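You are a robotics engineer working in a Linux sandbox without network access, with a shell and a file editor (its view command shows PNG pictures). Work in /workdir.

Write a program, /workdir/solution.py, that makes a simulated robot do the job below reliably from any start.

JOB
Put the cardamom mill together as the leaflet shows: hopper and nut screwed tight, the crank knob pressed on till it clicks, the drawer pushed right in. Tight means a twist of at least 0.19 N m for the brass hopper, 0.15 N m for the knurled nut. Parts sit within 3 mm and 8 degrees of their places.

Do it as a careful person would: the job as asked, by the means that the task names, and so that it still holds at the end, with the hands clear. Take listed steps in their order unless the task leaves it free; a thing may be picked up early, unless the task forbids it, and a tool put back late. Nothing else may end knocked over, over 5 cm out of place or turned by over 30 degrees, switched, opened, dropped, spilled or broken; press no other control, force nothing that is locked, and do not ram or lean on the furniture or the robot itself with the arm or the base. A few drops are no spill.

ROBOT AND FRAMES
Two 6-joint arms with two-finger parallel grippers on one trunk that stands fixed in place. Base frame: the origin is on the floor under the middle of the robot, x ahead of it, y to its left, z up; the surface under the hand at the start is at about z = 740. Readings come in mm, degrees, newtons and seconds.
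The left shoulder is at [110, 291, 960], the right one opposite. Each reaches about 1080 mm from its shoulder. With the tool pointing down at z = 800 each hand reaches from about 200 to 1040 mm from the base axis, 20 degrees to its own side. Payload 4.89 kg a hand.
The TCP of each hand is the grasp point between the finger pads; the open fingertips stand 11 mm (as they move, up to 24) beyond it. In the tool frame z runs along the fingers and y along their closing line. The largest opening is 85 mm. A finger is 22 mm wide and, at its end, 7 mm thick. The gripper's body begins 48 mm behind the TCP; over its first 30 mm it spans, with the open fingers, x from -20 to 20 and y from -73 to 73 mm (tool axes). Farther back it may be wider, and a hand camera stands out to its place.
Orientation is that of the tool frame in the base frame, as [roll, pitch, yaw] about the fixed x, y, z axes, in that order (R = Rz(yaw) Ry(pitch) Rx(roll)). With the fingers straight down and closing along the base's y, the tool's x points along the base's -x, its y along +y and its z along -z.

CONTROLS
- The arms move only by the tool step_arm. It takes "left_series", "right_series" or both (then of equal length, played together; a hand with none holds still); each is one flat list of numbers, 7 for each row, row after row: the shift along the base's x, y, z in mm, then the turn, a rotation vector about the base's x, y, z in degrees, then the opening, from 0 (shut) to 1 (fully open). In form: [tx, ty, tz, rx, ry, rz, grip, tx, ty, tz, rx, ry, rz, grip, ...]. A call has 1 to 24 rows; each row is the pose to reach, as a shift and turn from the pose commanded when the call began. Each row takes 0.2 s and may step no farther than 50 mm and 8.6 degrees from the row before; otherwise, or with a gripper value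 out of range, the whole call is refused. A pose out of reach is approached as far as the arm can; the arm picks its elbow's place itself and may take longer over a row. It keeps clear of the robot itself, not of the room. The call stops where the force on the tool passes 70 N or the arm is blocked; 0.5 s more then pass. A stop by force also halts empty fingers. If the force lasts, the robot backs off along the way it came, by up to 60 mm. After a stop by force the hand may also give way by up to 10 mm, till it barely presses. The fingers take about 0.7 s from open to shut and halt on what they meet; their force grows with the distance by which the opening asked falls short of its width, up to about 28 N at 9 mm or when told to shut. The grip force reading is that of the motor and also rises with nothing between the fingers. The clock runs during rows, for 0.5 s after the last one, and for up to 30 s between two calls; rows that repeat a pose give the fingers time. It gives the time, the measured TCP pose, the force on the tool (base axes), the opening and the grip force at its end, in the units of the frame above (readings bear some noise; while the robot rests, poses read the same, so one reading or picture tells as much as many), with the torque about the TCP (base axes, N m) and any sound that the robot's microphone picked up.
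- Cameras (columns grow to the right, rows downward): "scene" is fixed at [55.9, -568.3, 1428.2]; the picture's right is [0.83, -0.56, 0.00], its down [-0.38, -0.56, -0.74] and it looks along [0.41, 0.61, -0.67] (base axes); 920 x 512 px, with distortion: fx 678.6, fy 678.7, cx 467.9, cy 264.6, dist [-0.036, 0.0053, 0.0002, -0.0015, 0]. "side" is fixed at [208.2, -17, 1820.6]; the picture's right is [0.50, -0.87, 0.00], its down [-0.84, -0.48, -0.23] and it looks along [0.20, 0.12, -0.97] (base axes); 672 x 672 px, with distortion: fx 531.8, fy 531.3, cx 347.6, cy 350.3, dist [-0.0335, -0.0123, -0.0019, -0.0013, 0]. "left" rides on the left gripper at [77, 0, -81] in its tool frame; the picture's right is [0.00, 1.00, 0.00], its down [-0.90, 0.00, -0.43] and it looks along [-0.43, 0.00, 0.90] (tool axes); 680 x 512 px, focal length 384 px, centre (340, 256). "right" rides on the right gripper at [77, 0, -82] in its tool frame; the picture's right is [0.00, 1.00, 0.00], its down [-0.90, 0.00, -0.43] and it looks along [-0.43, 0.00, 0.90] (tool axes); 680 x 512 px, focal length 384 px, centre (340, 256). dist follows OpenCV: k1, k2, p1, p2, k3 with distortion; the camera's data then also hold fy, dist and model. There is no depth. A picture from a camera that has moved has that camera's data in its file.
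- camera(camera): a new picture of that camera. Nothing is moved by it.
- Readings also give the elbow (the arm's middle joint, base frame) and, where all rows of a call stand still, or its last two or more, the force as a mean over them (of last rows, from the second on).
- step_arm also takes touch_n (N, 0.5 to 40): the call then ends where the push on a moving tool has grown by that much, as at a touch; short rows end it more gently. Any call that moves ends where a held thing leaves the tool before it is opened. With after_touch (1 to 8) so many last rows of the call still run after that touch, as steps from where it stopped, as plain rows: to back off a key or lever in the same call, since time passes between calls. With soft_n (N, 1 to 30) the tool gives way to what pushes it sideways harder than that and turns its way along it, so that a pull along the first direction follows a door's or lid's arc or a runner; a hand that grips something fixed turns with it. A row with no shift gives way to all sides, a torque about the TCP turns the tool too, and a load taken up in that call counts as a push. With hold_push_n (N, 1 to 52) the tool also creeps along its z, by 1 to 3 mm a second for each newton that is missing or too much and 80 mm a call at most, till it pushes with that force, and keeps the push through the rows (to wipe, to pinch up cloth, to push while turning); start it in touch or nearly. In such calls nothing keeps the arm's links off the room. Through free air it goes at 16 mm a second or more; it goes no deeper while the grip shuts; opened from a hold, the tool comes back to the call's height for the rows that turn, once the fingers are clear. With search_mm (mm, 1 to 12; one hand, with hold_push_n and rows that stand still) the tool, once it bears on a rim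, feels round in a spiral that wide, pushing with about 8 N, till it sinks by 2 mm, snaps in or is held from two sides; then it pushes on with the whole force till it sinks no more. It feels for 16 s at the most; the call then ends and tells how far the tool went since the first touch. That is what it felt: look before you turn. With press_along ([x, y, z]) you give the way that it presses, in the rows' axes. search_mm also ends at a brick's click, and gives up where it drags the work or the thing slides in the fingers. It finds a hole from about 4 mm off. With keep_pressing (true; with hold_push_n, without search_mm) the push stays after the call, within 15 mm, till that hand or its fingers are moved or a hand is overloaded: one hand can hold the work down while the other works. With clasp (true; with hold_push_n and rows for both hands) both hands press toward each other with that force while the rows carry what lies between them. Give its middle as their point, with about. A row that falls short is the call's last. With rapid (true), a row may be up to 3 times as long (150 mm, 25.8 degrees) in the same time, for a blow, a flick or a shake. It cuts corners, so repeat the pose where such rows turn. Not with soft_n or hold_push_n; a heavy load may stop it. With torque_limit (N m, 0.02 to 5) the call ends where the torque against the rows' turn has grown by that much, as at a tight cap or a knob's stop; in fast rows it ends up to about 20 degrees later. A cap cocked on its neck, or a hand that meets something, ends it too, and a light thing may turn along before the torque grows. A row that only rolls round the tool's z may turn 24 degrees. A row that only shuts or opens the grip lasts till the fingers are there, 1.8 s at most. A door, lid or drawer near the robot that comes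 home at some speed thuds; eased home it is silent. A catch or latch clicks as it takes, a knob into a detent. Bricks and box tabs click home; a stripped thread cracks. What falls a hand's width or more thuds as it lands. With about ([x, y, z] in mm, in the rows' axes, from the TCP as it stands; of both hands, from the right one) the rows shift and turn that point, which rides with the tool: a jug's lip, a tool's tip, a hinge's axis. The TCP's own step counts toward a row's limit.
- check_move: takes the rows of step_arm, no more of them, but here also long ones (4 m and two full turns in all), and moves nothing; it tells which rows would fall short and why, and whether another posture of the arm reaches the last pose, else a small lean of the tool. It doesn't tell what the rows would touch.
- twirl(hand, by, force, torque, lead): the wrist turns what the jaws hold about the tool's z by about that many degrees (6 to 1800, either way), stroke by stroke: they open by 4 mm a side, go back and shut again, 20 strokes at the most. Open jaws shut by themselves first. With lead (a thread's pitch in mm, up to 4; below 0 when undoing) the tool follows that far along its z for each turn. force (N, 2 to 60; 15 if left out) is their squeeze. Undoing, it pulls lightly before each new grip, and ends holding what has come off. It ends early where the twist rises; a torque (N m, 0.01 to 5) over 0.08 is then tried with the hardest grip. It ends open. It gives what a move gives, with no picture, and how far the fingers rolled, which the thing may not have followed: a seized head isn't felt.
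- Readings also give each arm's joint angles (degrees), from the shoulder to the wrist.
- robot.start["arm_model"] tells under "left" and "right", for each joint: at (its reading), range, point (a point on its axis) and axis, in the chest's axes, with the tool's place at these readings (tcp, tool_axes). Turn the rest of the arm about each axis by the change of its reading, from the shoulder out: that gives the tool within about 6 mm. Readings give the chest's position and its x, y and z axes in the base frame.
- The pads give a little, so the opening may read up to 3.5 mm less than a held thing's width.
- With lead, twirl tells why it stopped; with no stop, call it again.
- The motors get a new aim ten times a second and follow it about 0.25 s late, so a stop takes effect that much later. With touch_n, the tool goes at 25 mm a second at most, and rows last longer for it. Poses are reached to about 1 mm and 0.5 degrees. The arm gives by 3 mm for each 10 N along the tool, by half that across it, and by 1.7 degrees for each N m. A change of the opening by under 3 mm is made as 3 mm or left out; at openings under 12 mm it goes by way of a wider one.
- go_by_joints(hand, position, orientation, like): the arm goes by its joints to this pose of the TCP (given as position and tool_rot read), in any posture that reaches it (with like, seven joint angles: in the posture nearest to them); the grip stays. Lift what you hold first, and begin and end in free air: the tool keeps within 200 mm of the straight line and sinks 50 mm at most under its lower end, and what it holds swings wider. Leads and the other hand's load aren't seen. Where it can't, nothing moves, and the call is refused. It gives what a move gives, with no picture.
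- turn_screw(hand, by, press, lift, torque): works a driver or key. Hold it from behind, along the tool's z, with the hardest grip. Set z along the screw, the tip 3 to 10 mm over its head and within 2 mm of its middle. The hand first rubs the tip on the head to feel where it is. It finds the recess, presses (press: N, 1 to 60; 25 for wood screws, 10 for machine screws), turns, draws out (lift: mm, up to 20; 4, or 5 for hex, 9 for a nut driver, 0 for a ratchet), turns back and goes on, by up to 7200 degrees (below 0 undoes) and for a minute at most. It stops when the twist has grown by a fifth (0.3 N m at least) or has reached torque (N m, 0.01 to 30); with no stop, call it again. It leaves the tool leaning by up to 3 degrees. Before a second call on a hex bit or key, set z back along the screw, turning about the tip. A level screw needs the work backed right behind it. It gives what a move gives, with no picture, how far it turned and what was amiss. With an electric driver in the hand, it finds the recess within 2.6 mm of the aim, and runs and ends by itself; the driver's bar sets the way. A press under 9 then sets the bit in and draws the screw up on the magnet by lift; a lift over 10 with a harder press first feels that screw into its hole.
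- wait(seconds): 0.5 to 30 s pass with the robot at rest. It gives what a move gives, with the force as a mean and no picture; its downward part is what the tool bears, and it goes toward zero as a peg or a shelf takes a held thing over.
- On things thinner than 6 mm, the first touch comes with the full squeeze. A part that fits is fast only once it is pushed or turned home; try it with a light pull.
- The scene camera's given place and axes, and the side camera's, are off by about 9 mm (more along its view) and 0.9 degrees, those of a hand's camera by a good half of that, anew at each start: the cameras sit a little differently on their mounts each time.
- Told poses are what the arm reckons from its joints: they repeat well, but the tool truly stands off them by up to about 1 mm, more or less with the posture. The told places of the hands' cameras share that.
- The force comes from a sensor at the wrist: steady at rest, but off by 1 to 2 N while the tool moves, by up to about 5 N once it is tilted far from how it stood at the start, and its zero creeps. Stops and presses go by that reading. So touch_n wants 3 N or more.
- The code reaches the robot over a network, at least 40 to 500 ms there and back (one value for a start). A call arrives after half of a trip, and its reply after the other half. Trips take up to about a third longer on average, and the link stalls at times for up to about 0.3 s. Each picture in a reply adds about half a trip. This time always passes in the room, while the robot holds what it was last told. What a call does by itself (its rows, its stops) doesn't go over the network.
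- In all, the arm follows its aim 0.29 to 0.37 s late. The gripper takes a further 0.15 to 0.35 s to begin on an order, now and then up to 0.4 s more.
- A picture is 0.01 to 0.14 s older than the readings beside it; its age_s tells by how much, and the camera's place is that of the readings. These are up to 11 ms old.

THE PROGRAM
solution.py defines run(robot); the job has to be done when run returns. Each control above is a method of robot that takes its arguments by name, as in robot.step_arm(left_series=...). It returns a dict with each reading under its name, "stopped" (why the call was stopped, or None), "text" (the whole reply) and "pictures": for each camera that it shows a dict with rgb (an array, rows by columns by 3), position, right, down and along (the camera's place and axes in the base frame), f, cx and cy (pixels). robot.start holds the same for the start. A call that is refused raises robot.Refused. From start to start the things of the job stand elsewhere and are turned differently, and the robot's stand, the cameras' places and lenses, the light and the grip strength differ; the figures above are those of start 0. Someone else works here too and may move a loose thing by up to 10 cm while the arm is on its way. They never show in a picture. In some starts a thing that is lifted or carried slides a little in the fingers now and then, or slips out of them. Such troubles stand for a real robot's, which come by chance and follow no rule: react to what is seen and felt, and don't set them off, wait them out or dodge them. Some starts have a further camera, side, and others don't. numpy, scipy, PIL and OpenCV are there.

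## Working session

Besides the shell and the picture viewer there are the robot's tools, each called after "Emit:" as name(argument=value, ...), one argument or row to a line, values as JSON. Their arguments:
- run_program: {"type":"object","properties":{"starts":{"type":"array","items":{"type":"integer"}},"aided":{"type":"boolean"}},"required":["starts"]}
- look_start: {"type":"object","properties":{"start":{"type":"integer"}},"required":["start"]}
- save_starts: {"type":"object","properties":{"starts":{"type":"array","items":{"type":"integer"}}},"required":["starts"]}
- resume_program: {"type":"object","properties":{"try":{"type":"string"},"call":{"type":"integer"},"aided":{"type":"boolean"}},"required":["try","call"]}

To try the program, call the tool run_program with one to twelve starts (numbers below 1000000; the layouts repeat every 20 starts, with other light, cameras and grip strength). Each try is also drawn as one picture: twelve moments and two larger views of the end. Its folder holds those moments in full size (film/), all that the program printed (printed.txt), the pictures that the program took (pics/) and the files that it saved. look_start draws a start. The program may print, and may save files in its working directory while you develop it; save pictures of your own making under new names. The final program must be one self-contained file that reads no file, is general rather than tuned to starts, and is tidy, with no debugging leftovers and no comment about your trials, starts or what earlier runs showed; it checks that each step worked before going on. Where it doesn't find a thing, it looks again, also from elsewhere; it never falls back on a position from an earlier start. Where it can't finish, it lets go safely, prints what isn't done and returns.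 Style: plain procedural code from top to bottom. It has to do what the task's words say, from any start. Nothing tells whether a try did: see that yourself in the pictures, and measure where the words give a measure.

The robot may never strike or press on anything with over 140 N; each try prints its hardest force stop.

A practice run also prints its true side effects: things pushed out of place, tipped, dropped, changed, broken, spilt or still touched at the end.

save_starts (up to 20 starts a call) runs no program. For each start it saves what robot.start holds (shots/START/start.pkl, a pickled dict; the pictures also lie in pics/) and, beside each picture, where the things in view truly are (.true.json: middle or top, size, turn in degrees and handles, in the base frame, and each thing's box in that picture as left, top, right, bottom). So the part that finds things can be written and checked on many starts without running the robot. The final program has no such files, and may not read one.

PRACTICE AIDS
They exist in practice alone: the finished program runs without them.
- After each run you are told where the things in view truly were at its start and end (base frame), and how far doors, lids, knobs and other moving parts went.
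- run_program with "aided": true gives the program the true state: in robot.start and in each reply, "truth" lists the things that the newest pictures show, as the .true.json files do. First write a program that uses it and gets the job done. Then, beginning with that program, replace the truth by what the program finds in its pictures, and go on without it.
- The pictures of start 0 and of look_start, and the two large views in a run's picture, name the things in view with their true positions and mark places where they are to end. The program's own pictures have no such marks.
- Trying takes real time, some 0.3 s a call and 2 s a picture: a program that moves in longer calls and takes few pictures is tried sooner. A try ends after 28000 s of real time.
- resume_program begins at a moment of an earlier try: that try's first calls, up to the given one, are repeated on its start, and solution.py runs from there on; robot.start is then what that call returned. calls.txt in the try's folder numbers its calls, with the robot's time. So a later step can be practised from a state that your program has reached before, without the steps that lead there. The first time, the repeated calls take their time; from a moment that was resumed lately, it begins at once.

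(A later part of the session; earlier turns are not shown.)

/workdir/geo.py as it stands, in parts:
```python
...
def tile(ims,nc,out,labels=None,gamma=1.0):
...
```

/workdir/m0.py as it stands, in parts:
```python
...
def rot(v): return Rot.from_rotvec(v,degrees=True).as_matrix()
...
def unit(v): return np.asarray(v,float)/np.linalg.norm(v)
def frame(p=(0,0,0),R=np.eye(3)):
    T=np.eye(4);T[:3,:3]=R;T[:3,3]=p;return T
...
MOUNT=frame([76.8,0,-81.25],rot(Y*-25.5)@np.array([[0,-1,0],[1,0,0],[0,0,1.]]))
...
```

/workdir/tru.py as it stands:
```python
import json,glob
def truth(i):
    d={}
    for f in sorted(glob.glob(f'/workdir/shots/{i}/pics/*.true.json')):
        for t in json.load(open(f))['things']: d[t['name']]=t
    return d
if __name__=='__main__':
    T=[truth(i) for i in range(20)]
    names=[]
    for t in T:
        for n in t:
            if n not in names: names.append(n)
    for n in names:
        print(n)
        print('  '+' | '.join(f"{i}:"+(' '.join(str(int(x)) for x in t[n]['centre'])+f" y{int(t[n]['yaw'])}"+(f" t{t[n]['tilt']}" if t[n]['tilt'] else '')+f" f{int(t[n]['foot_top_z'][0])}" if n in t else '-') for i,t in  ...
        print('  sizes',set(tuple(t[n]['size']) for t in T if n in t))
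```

Emit:
run_program(
  starts=[0],
  aided=true,
)

```text
start 0: the program ran to its end; ended at 333 s after 144 calls; force stops 0; side effects: none; picture: runs/006_start0/film.png
truly, at the start (base frame, mm): mill cabinet middle [482.0, 92.0, 783.0], turned -84.0 degrees; mill shaft middle [515.0, -83.0, 815.0], turned -90.0 degrees; cone burr middle [578.0, -221.0, 753.0], turned -50.0 degrees; ring burr middle [544.0, 286.0, 761.0], turned -132.0 degrees; bearing ring middle [438.0, 275.0, 757.0], turned -95.0 degrees; hopper lid middle [304.0, 429.0, 755.0], turned -54.0 degrees; crank arm middle [368.0, -220.0, 760.0], turned 47.0 degrees; thick washer middle [365.0, -83.0, 760.0], turned -90.0 degrees; mill drawer middle [268.0, 311.0, 767.0], turned 116.0 degrees; brass hopper middle [508.0, 477.0, 769.0], turned -60.0 degrees; knurled nut middle [429.0, -100.0, 757.0], turned 13.0 degrees; crank knob middle [440.0, -167.0, 767.0], turned 90.0 degrees; leaflet middle [721.0, 98.0, 873.0], turned -83.0 degrees; draining board middle [405.0, -125.0, 753.0], turned -90.0 degrees; bamboo board middle [405.0, 335.0, 745.0], turned -90.0 degrees
truly, at the end (base frame, mm): mill cabinet middle [482.0, 92.0, 783.0], turned -84.0 degrees; mill shaft middle [515.0, -83.0, 815.0], turned -90.0 degrees; cone burr middle [578.0, -221.0, 753.0], turned -50.0 degrees; ring burr middle [544.0, 286.0, 761.0], turned -131.0 degrees; bearing ring middle [438.0, 275.0, 757.0], turned -95.0 degrees; hopper lid middle [304.0, 429.0, 755.0], turned -54.0 degrees; crank arm middle [368.0, -220.0, 760.0], turned 47.0 degrees; thick washer middle [365.0, -83.0, 760.0], turned -90.0 degrees; mill drawer middle [327.0, 299.0, 767.0], turned 116.0 degrees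; brass hopper middle [508.0, 477.0, 769.0], turned -60.0 degrees; knurled nut middle [429.0, -100.0, 757.0], turned 13.0 degrees; crank knob middle [440.0, -167.0, 767.0], turned 90.0 degrees; leaflet middle [721.0, 98.0, 873.0], turned -83.0 degrees; draining board middle [405.0, -125.0, 753.0], turned -90.0 degrees; bamboo board middle [405.0, 335.0, 745.0], turned -90.0 degrees
cone burr -90 [ 578.   -162.68  777.38] [578.0, -162.7, 777.6] None
cone burr 30 [ 527.5  -250.16  777.38] [527.7, -250.3, 777.3] None
cone burr 110 [ 597.94 -275.8   777.38] [597.9, -275.7, 777.0] None
crank knob 90 [ 440.   -225.32  791.38] [440.2, -225.2, 791.6] None
crank knob 0 [ 381.68 -167.    791.38] [381.4, -167.1, 791.5] None
crank arm -50 [ 330.52 -175.33  784.38] [330.8, -175.3, 784.1] None
lag [-0.03 -0.02 81.22] d out of reach, approached as far as the arm can: row 19 (row 19: the arm would meet the robot's body; short by 37.0 mm and 0.0 degrees)
right joints allow a turn about the tool's z of: [220.0, -120.0]
chest position: [-0.0, 0.0, 960.1]
chest axes: [[1.0, 0.0, 0.0], [0.0, 1.0, 0.0], [0.0, 0.0, 1.0]]
crank arm 40 [ 323.33 -257.48  784.38] [323.2, -257.5, 909.5] None
crank arm 130 [ 405.48 -264.67  784.38] [405.0, -264.8, 783.9] None
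knurled nut 0 [ 370.68 -100.    781.38] [370.7, -100.0, 781.4] None
thick washer 0 [306.68 -83.   784.38] [306.5, -83.0, 784.6] None
thick washer -90 [365.   -24.68 784.38] [365.6, -24.7, 784.1] None
ring burr 0 [471.78 286.   790.99] [471.1, 286.1, 791.1] None
ring burr -90 [544.   358.22 790.99] [544.3, 358.0, 790.9] None
brass hopper 0 [435.78 477.   798.99] [435.8, 476.6, 798.9] None
brass hopper -90 [508.   549.22 798.99] [508.4, 549.3, 798.9] None
bearing ring 90 [438.   202.78 786.99] [437.7, 203.1, 787.4] None
bearing ring -90 [438.   347.22 786.99] [437.8, 346.8, 787.1] None
hopper lid -90 [304.   501.22 784.99] [304.6, 501.1, 785.3] None
hopper lid 120 [340.11 366.45 784.99] [339.9, 366.9, 785.2] None
mill drawer -150 [330.55 347.11 796.99] [331.0, 346.7, 797.8] None
mill drawer 120 [304.11 248.45 796.99] [304.3, 248.3, 796.4] None
mill drawer -90 [268.   383.22 796.99] [275.4, 356.9, 959.3] None
0 [382.77  92.   867.92] [382.9, 91.8, 868.0] None
60 [432.39   6.07 867.92] [432.6, 5.9, 868.1] None
120 [531.61   6.07 867.92] [531.6, 6.1, 868.0] None
-90 [482.   191.23 867.92] [485.3, 151.9, 1009.0] None
lag [ 23.1  152.91 -53.1 ] right hand out of reach, approached as far as the arm can: row 1 (row 1: the arm would meet the other arm; short by 24.0 mm and 0.0 degrees)
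right joints allow a turn about the tool's z of: [60.0, 0.0]
chest position: [-0.0, 0.0, 960.1]
chest axes: [[1.0, 0.0, 0.0], [0.0, 1.0, 0.0], [0.0, 0.0, 1.0]]
85 85.2 0.0
60 60.5 0.1
40 40.4 0.1
20 20.4 0.1
0 0.0 21.0
```

```bash
cd /workdir; cat > cal.py <<'E'
from m0 import *
from scipy.optimize import least_squares
import glob,time
def load(d,pat='*'): return [pickle.load(open(f,'rb')) for f in sorted(glob.glob(f'{d}/v*{pat}*.pkl'))]
def nudge(x): return frame(x[:3],rot(x[3:6]))
def feats(v):
    g=cv2.createCLAHE(2.0,(4,4)).apply(cv2.cvtColor(v['rgb'],cv2.COLOR_RGB2GRAY))
    k,d=cv2.SIFT_create(1200,contrastThreshold=0.02,enable_precise_upscale=True).detectAndCompute(g,None)
    uv=np.array([p.pt for p in k])+0.5
    d=np.sqrt(d/d.sum(1,keepdims=True))
    r=np.c_[(uv-[v['cx'],v['cy']])/v['f'],np.ones(len(uv))]
    return r/np.linalg.norm(r,axis=1,keepdims=True),d
def miss(Ca,Cb,ra,rb):
    a=np.einsum('nij,nj->ni',Ca[:,:3,:3],ra);b=np.einsum('nij,nj->ni',Cb[:,:3,:3],rb);t=Cb[:,:3,3]-Ca[:,:3,3]
    n=np.cross(a,b);nn=(n*n).sum(1)+1e-9
    s=(np.cross(t,b)*n).sum(1)/nn;u=(np.cross(t,a)*n).sum(1)/nn
    return 384*(t*n).sum(1)/np.sqrt(nn)/np.hypot(s,u),Ca[:,2,3]+s*a[:,2],s
def calibrate(V,sp=0.25,sr=0.04,verbose=False):
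    F=[v.setdefault('F',None) or feats(v) for v in V]
    for v,f in zip(V,F): v['F']=f
    I,J,A,B=[],[],[],[]
    for i in range(len(V)):
        for j in range(i):
            s=F[i][1]@F[j][1].T;m=s.argmax(1);best=s.max(1);mutual=s.argmax(0)[m]==np.arange(len(m));s[np.arange(len(m)),m]=0
            ok=mutual&((1-best)<0.7*(1-s.max(1)))
            I+=[i]*ok.sum();J+=[j]*ok.sum();A.append(F[i][0][ok]);B.append(F[j][0][m[ok]])
    I,J,A,B=np.array(I),np.array(J),np.vstack(A),np.vstack(B)
    Ts=np.array([v['tool'] for v in V])
    C=Ts@MOUNT;e,z,s=miss(C[I],C[J],A,B);ok=(abs(e)<25)&(z>650)&(z<1030)&(s>130)
    I,J,A,B=I[ok],J[ok],A[ok],B[ok]
    def cams(x):
        d=x[6:].reshape(-1,6)
        return np.array([T@nudge(k) for T,k in zip(Ts,d)])@MOUNT@nudge(x[:6])
    x=np.zeros(6+6*len(V));pr=np.r_[[1/5]*3,[1/.5]*3,np.tile([1/sp]*3+[1/sr]*3,len(V))]
    for sc in(8,4,2,1,.6,.5,.4,.4):
        def f(x):
            C=cams(x);return miss(C[I],C[J],A,B)[0]
        e=f(x);Jc=np.array([(f(x+1e-4*d)-e)/1e-4 for d in np.eye(len(x))]).T
        w=1/(1+(e/sc)**2)**2/sc**2/3
        H=Jc.T@(Jc*w[:,None])+np.diag(pr**2)
        x=x-np.linalg.solve(H,Jc.T@(w*e)+pr**2*x)
    e=f(x)
    print(len(e),'inl',(abs(e)<1).sum(),'med',np.median(abs(e)).round(3),'x',x[:6],'sd',np.sqrt(np.diag(np.linalg.inv(H)))[:6])
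    if verbose: print(x[6:].reshape(-1,6))
    return MOUNT@nudge(x[:6]),cams(x)
if __name__=='__main__':
    out={}
    for h in('right','left'):
        V=load('runs/006_start0',h+'_cal');t=time.time()
        M,_=calibrate(V,verbose=True);print(time.time()-t,M[:3,3]);out[h]=M
        for sub in([0,1,2,3,4,5],[0,2,4,6,7,11],[1,3,5,8,9,10],[6,7,8,9,10,11],[1,4,7,11]):
            calibrate([V[i] for i in sub])
    pickle.dump(out,open('mount0.pkl','wb'))
E
python3 cal.py; python3 -c "
from cal import *;from geo import tile
V=load('runs/006_start0','gripper')
tile([v['rgb'] for v in V[:4]]+[v['rgb'] for v in load('runs/006_start0','fingers')[::3]],3,'v/a.png',None,0.6)"
```

```text
4180 inl 3179 med 0.301 x [ 4.41  4.71  6.95  0.42  0.24 -0.  ] sd [0.2  0.26 0.51 0.03 0.03 0.06]
[[ 0.06 -0.12  0.07  0.01  0.01  0.01]
 [-0.06  0.06  0.01 -0.01 -0.    0.01]
 [-0.04  0.05 -0.02 -0.   -0.01 -0.  ]
 [-0.05 -0.16  0.    0.01 -0.01  0.01]
 [-0.01  0.07 -0.02 -0.02  0.    0.02]
 [ 0.01 -0.06  0.09  0.01  0.01 -0.  ]
 [-0.03  0.12  0.   -0.01 -0.   -0.02]
 [ 0.08  0.12 -0.01  0.01  0.01 -0.03]
 [-0.01 -0.05  0.01  0.01 -0.   -0.01]
 [ 0.08 -0.02 -0.05 -0.    0.    0.01]
 [-0.05  0.04 -0.09 -0.01  0.    0.  ]
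 [ 0.02 -0.05  0.01  0.01 -0.   -0.  ]]
1.526003122329712 [ 69.56   4.41 -77.01]
1097 inl 830 med 0.302 x [4.65 0.84 0.23 0.44 0.24 0.05] sd [0.82 4.95 4.99 0.07 0.22 0.45]
778 inl 587 med 0.291 x [ 4.45  4.29  6.15  0.35  0.25 -0.03] sd [0.43 0.54 1.32 0.07 0.07 0.12]
896 inl 663 med 0.354 x [4.16 4.43 7.4  0.39 0.26 0.  ] sd [0.51 0.57 0.74 0.07 0.07 0.09]
748 inl 562 med 0.323 x [4.57 4.56 6.37 0.39 0.23 0.01] sd [0.54 0.54 0.96 0.08 0.07 0.08]
375 inl 310 med 0.221 x [5.13 5.19 2.95 0.36 0.17 0.03] sd [0.63 1.13 3.93 0.1  0.1  0.18]
5623 inl 4216 med 0.318 x [-5.93 -5.95 10.93 -0.34 -0.32  0.41] sd [0.18 0.21 0.47 0.03 0.03 0.06]
[[ 0.12 -0.01  0.01 -0.    0.02  0.02]
 [-0.02 -0.03 -0.03  0.   -0.01  0.01]
 [-0.12  0.02  0.05 -0.03 -0.01  0.03]
 [-0.04 -0.11 -0.04  0.01 -0.   -0.01]
 [-0.05  0.14  0.13 -0.02 -0.01  0.02]
 [-0.08  0.05  0.07 -0.01 -0.   -0.01]
 [ 0.   -0.02  0.09 -0.    0.01 -0.01]
 [-0.04 -0.03 -0.15  0.01 -0.02 -0.01]
 [-0.   -0.06 -0.08  0.02  0.   -0.01]
 [ 0.11  0.12  0.01 -0.01  0.02 -0.02]
 [ 0.07 -0.05 -0.02  0.03  0.01 -0.02]
 [ 0.05 -0.03  0.    0.01  0.    0.01]]
1.7247064113616943 [ 77.46  -5.93 -68.82]
1708 inl 1238 med 0.355 x [-6.49  0.97  0.27 -0.36 -0.11  0.04] sd [0.81 4.89 4.99 0.05 0.22 0.45]
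1405 inl 1111 med 0.266 x [-5.87 -5.59 10.55 -0.31 -0.31  0.44] sd [0.35 0.35 1.17 0.05 0.06 0.11]
1098 inl 787 med 0.373 x [-6.01 -6.08 10.78 -0.34 -0.3   0.34] sd [0.34 0.47 0.78 0.06 0.05 0.09]
1010 inl 754 med 0.299 x [-5.91 -5.92 10.44 -0.33 -0.33  0.33] sd [0.39 0.38 0.76 0.06 0.05 0.08]
495 inl 385 med 0.247 x [-5.71 -4.35  3.36 -0.37 -0.31  0.26] sd [0.59 0.92 3.9  0.07 0.1  0.18]
```

View /workdir/v/a.png

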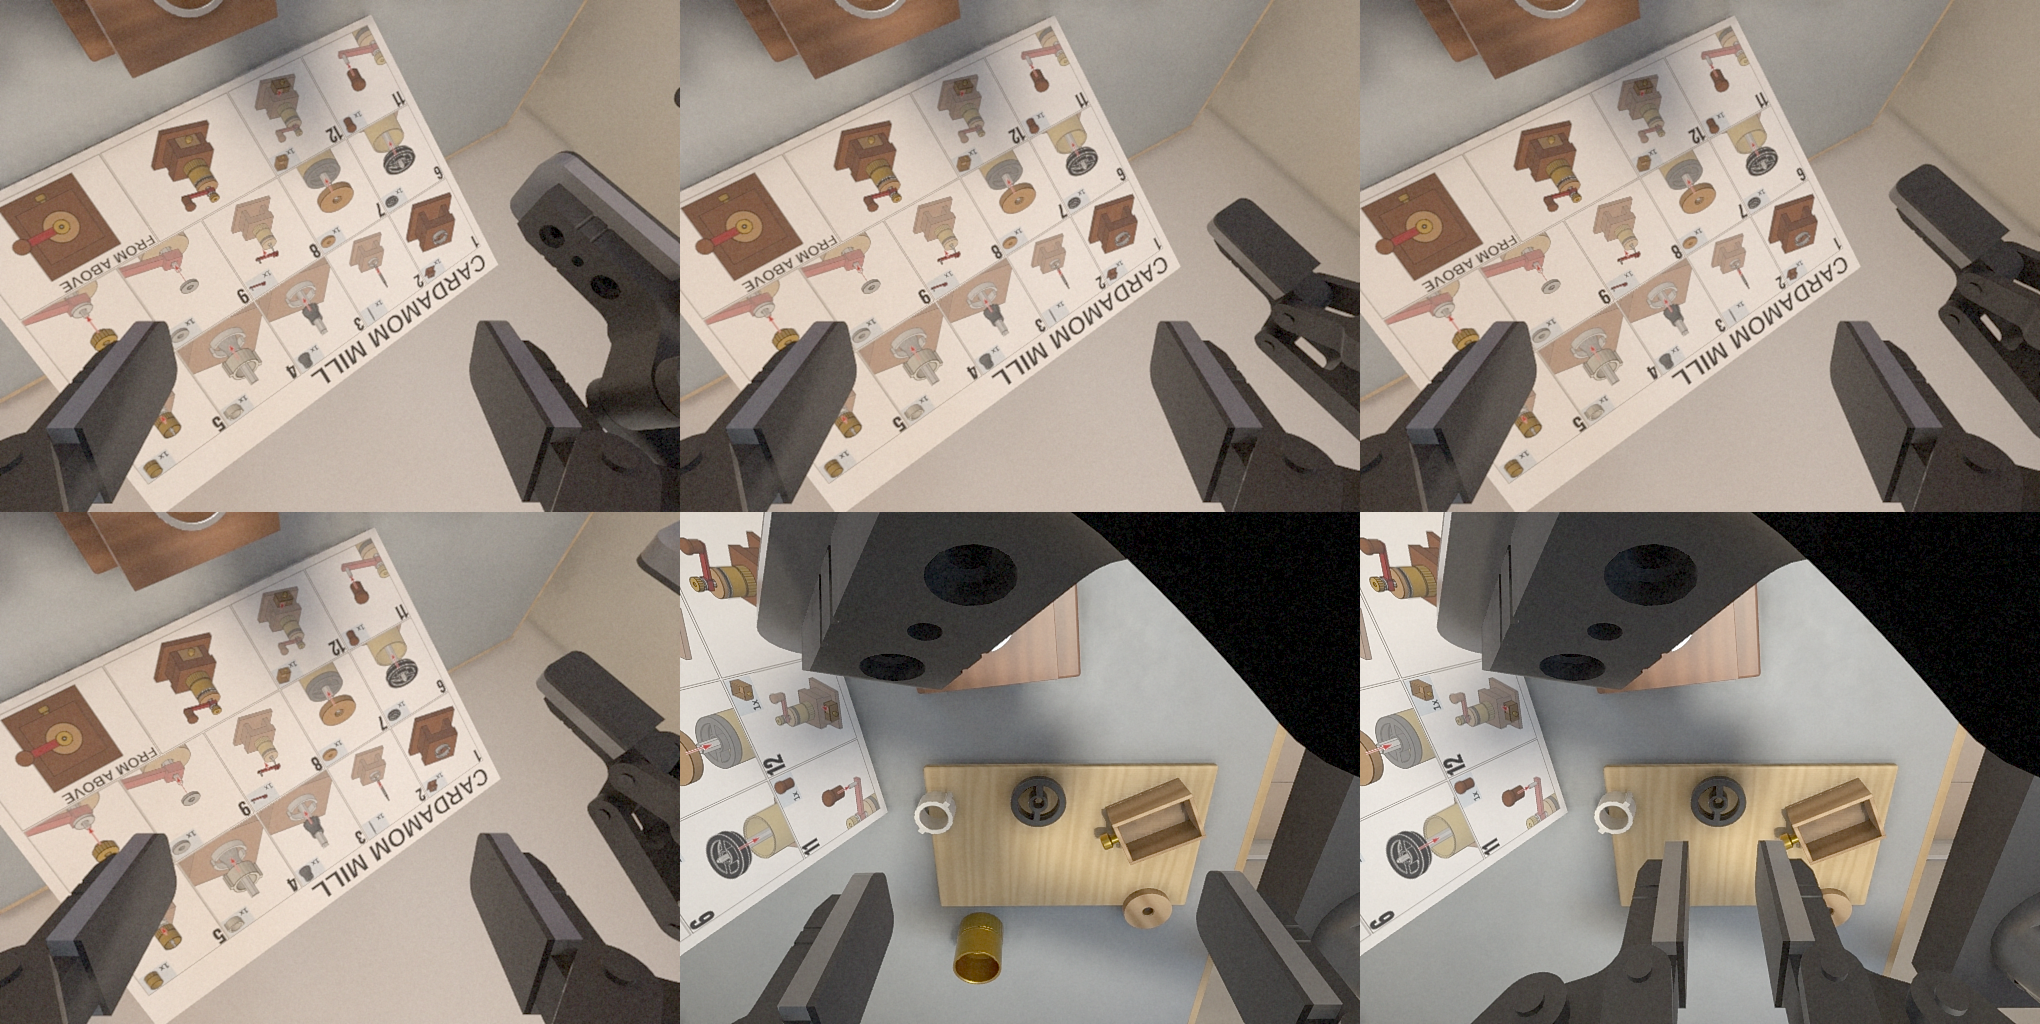

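```bash
cd /workdir
python3 - <<'E'
from cal import *
from geo import tile
from tru import truth
M=pickle.load(open('mount0.pkl','rb'));T=truth(0)
def virt(v,c,half,n=440):
    C=v['tool']@M[v['hand']];c=np.array(c,float);a=unit(c-C[:3,3]);r=unit(np.cross(a,Z));d=np.cross(a,r)
    g=np.linspace(-half,half,n);P=c+g[None,:,None]*r+g[:,None,None]*d
    Q=(P-C[:3,3])@C[:3,:3];uv=(Q[...,:2]/Q[...,2:]*v['f']+[v['cx']-.5,v['cy']-.5]).astype(np.float32)
    im=cv2.remap(v['rgb'],uv[...,0],uv[...,1],cv2.INTER_CUBIC)
    for k in range(-int(half//5)*5,int(half)+1,5):
        p=int(round((k+half)/(2*half)*(n-1)));L=12 if k==0 else 6
        cv2.line(im,(p,n-1),(p,n-L),(0,255,0));cv2.line(im,(0,p),(L,p),(0,255,0))
    return im
ims=[];lab=[]
for n,half,idx in (('cone burr',20,[0,1]),('crank knob',25,[0]),('knurled nut',20,[0]),('crank arm',50,[0,2]),('ring burr',30,[1]),('brass hopper',45,[0]),('bearing ring',35,[0]),('hopper lid',35,[0]),('mill drawer',60,[0,1])):
    V=load('runs/006_start0',n.replace(' ','_'))
    for i in idx:
        c=T[n]['centre'] if n!='mill drawer' else [t for t in V[i]['truth'] if t['name']==n][0]['centre']
        ims.append(virt(V[i],c,half));lab.append(f'{n} {half} {c}')
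tile(ims,4,'v/a.png',lab,0.7)
tile([v['rgb'][::-1,::-1] for v in load('runs/006_start0','cab')[:3]],3,'v/b.png',None,0.7)
E
```

```text
(no output)
```

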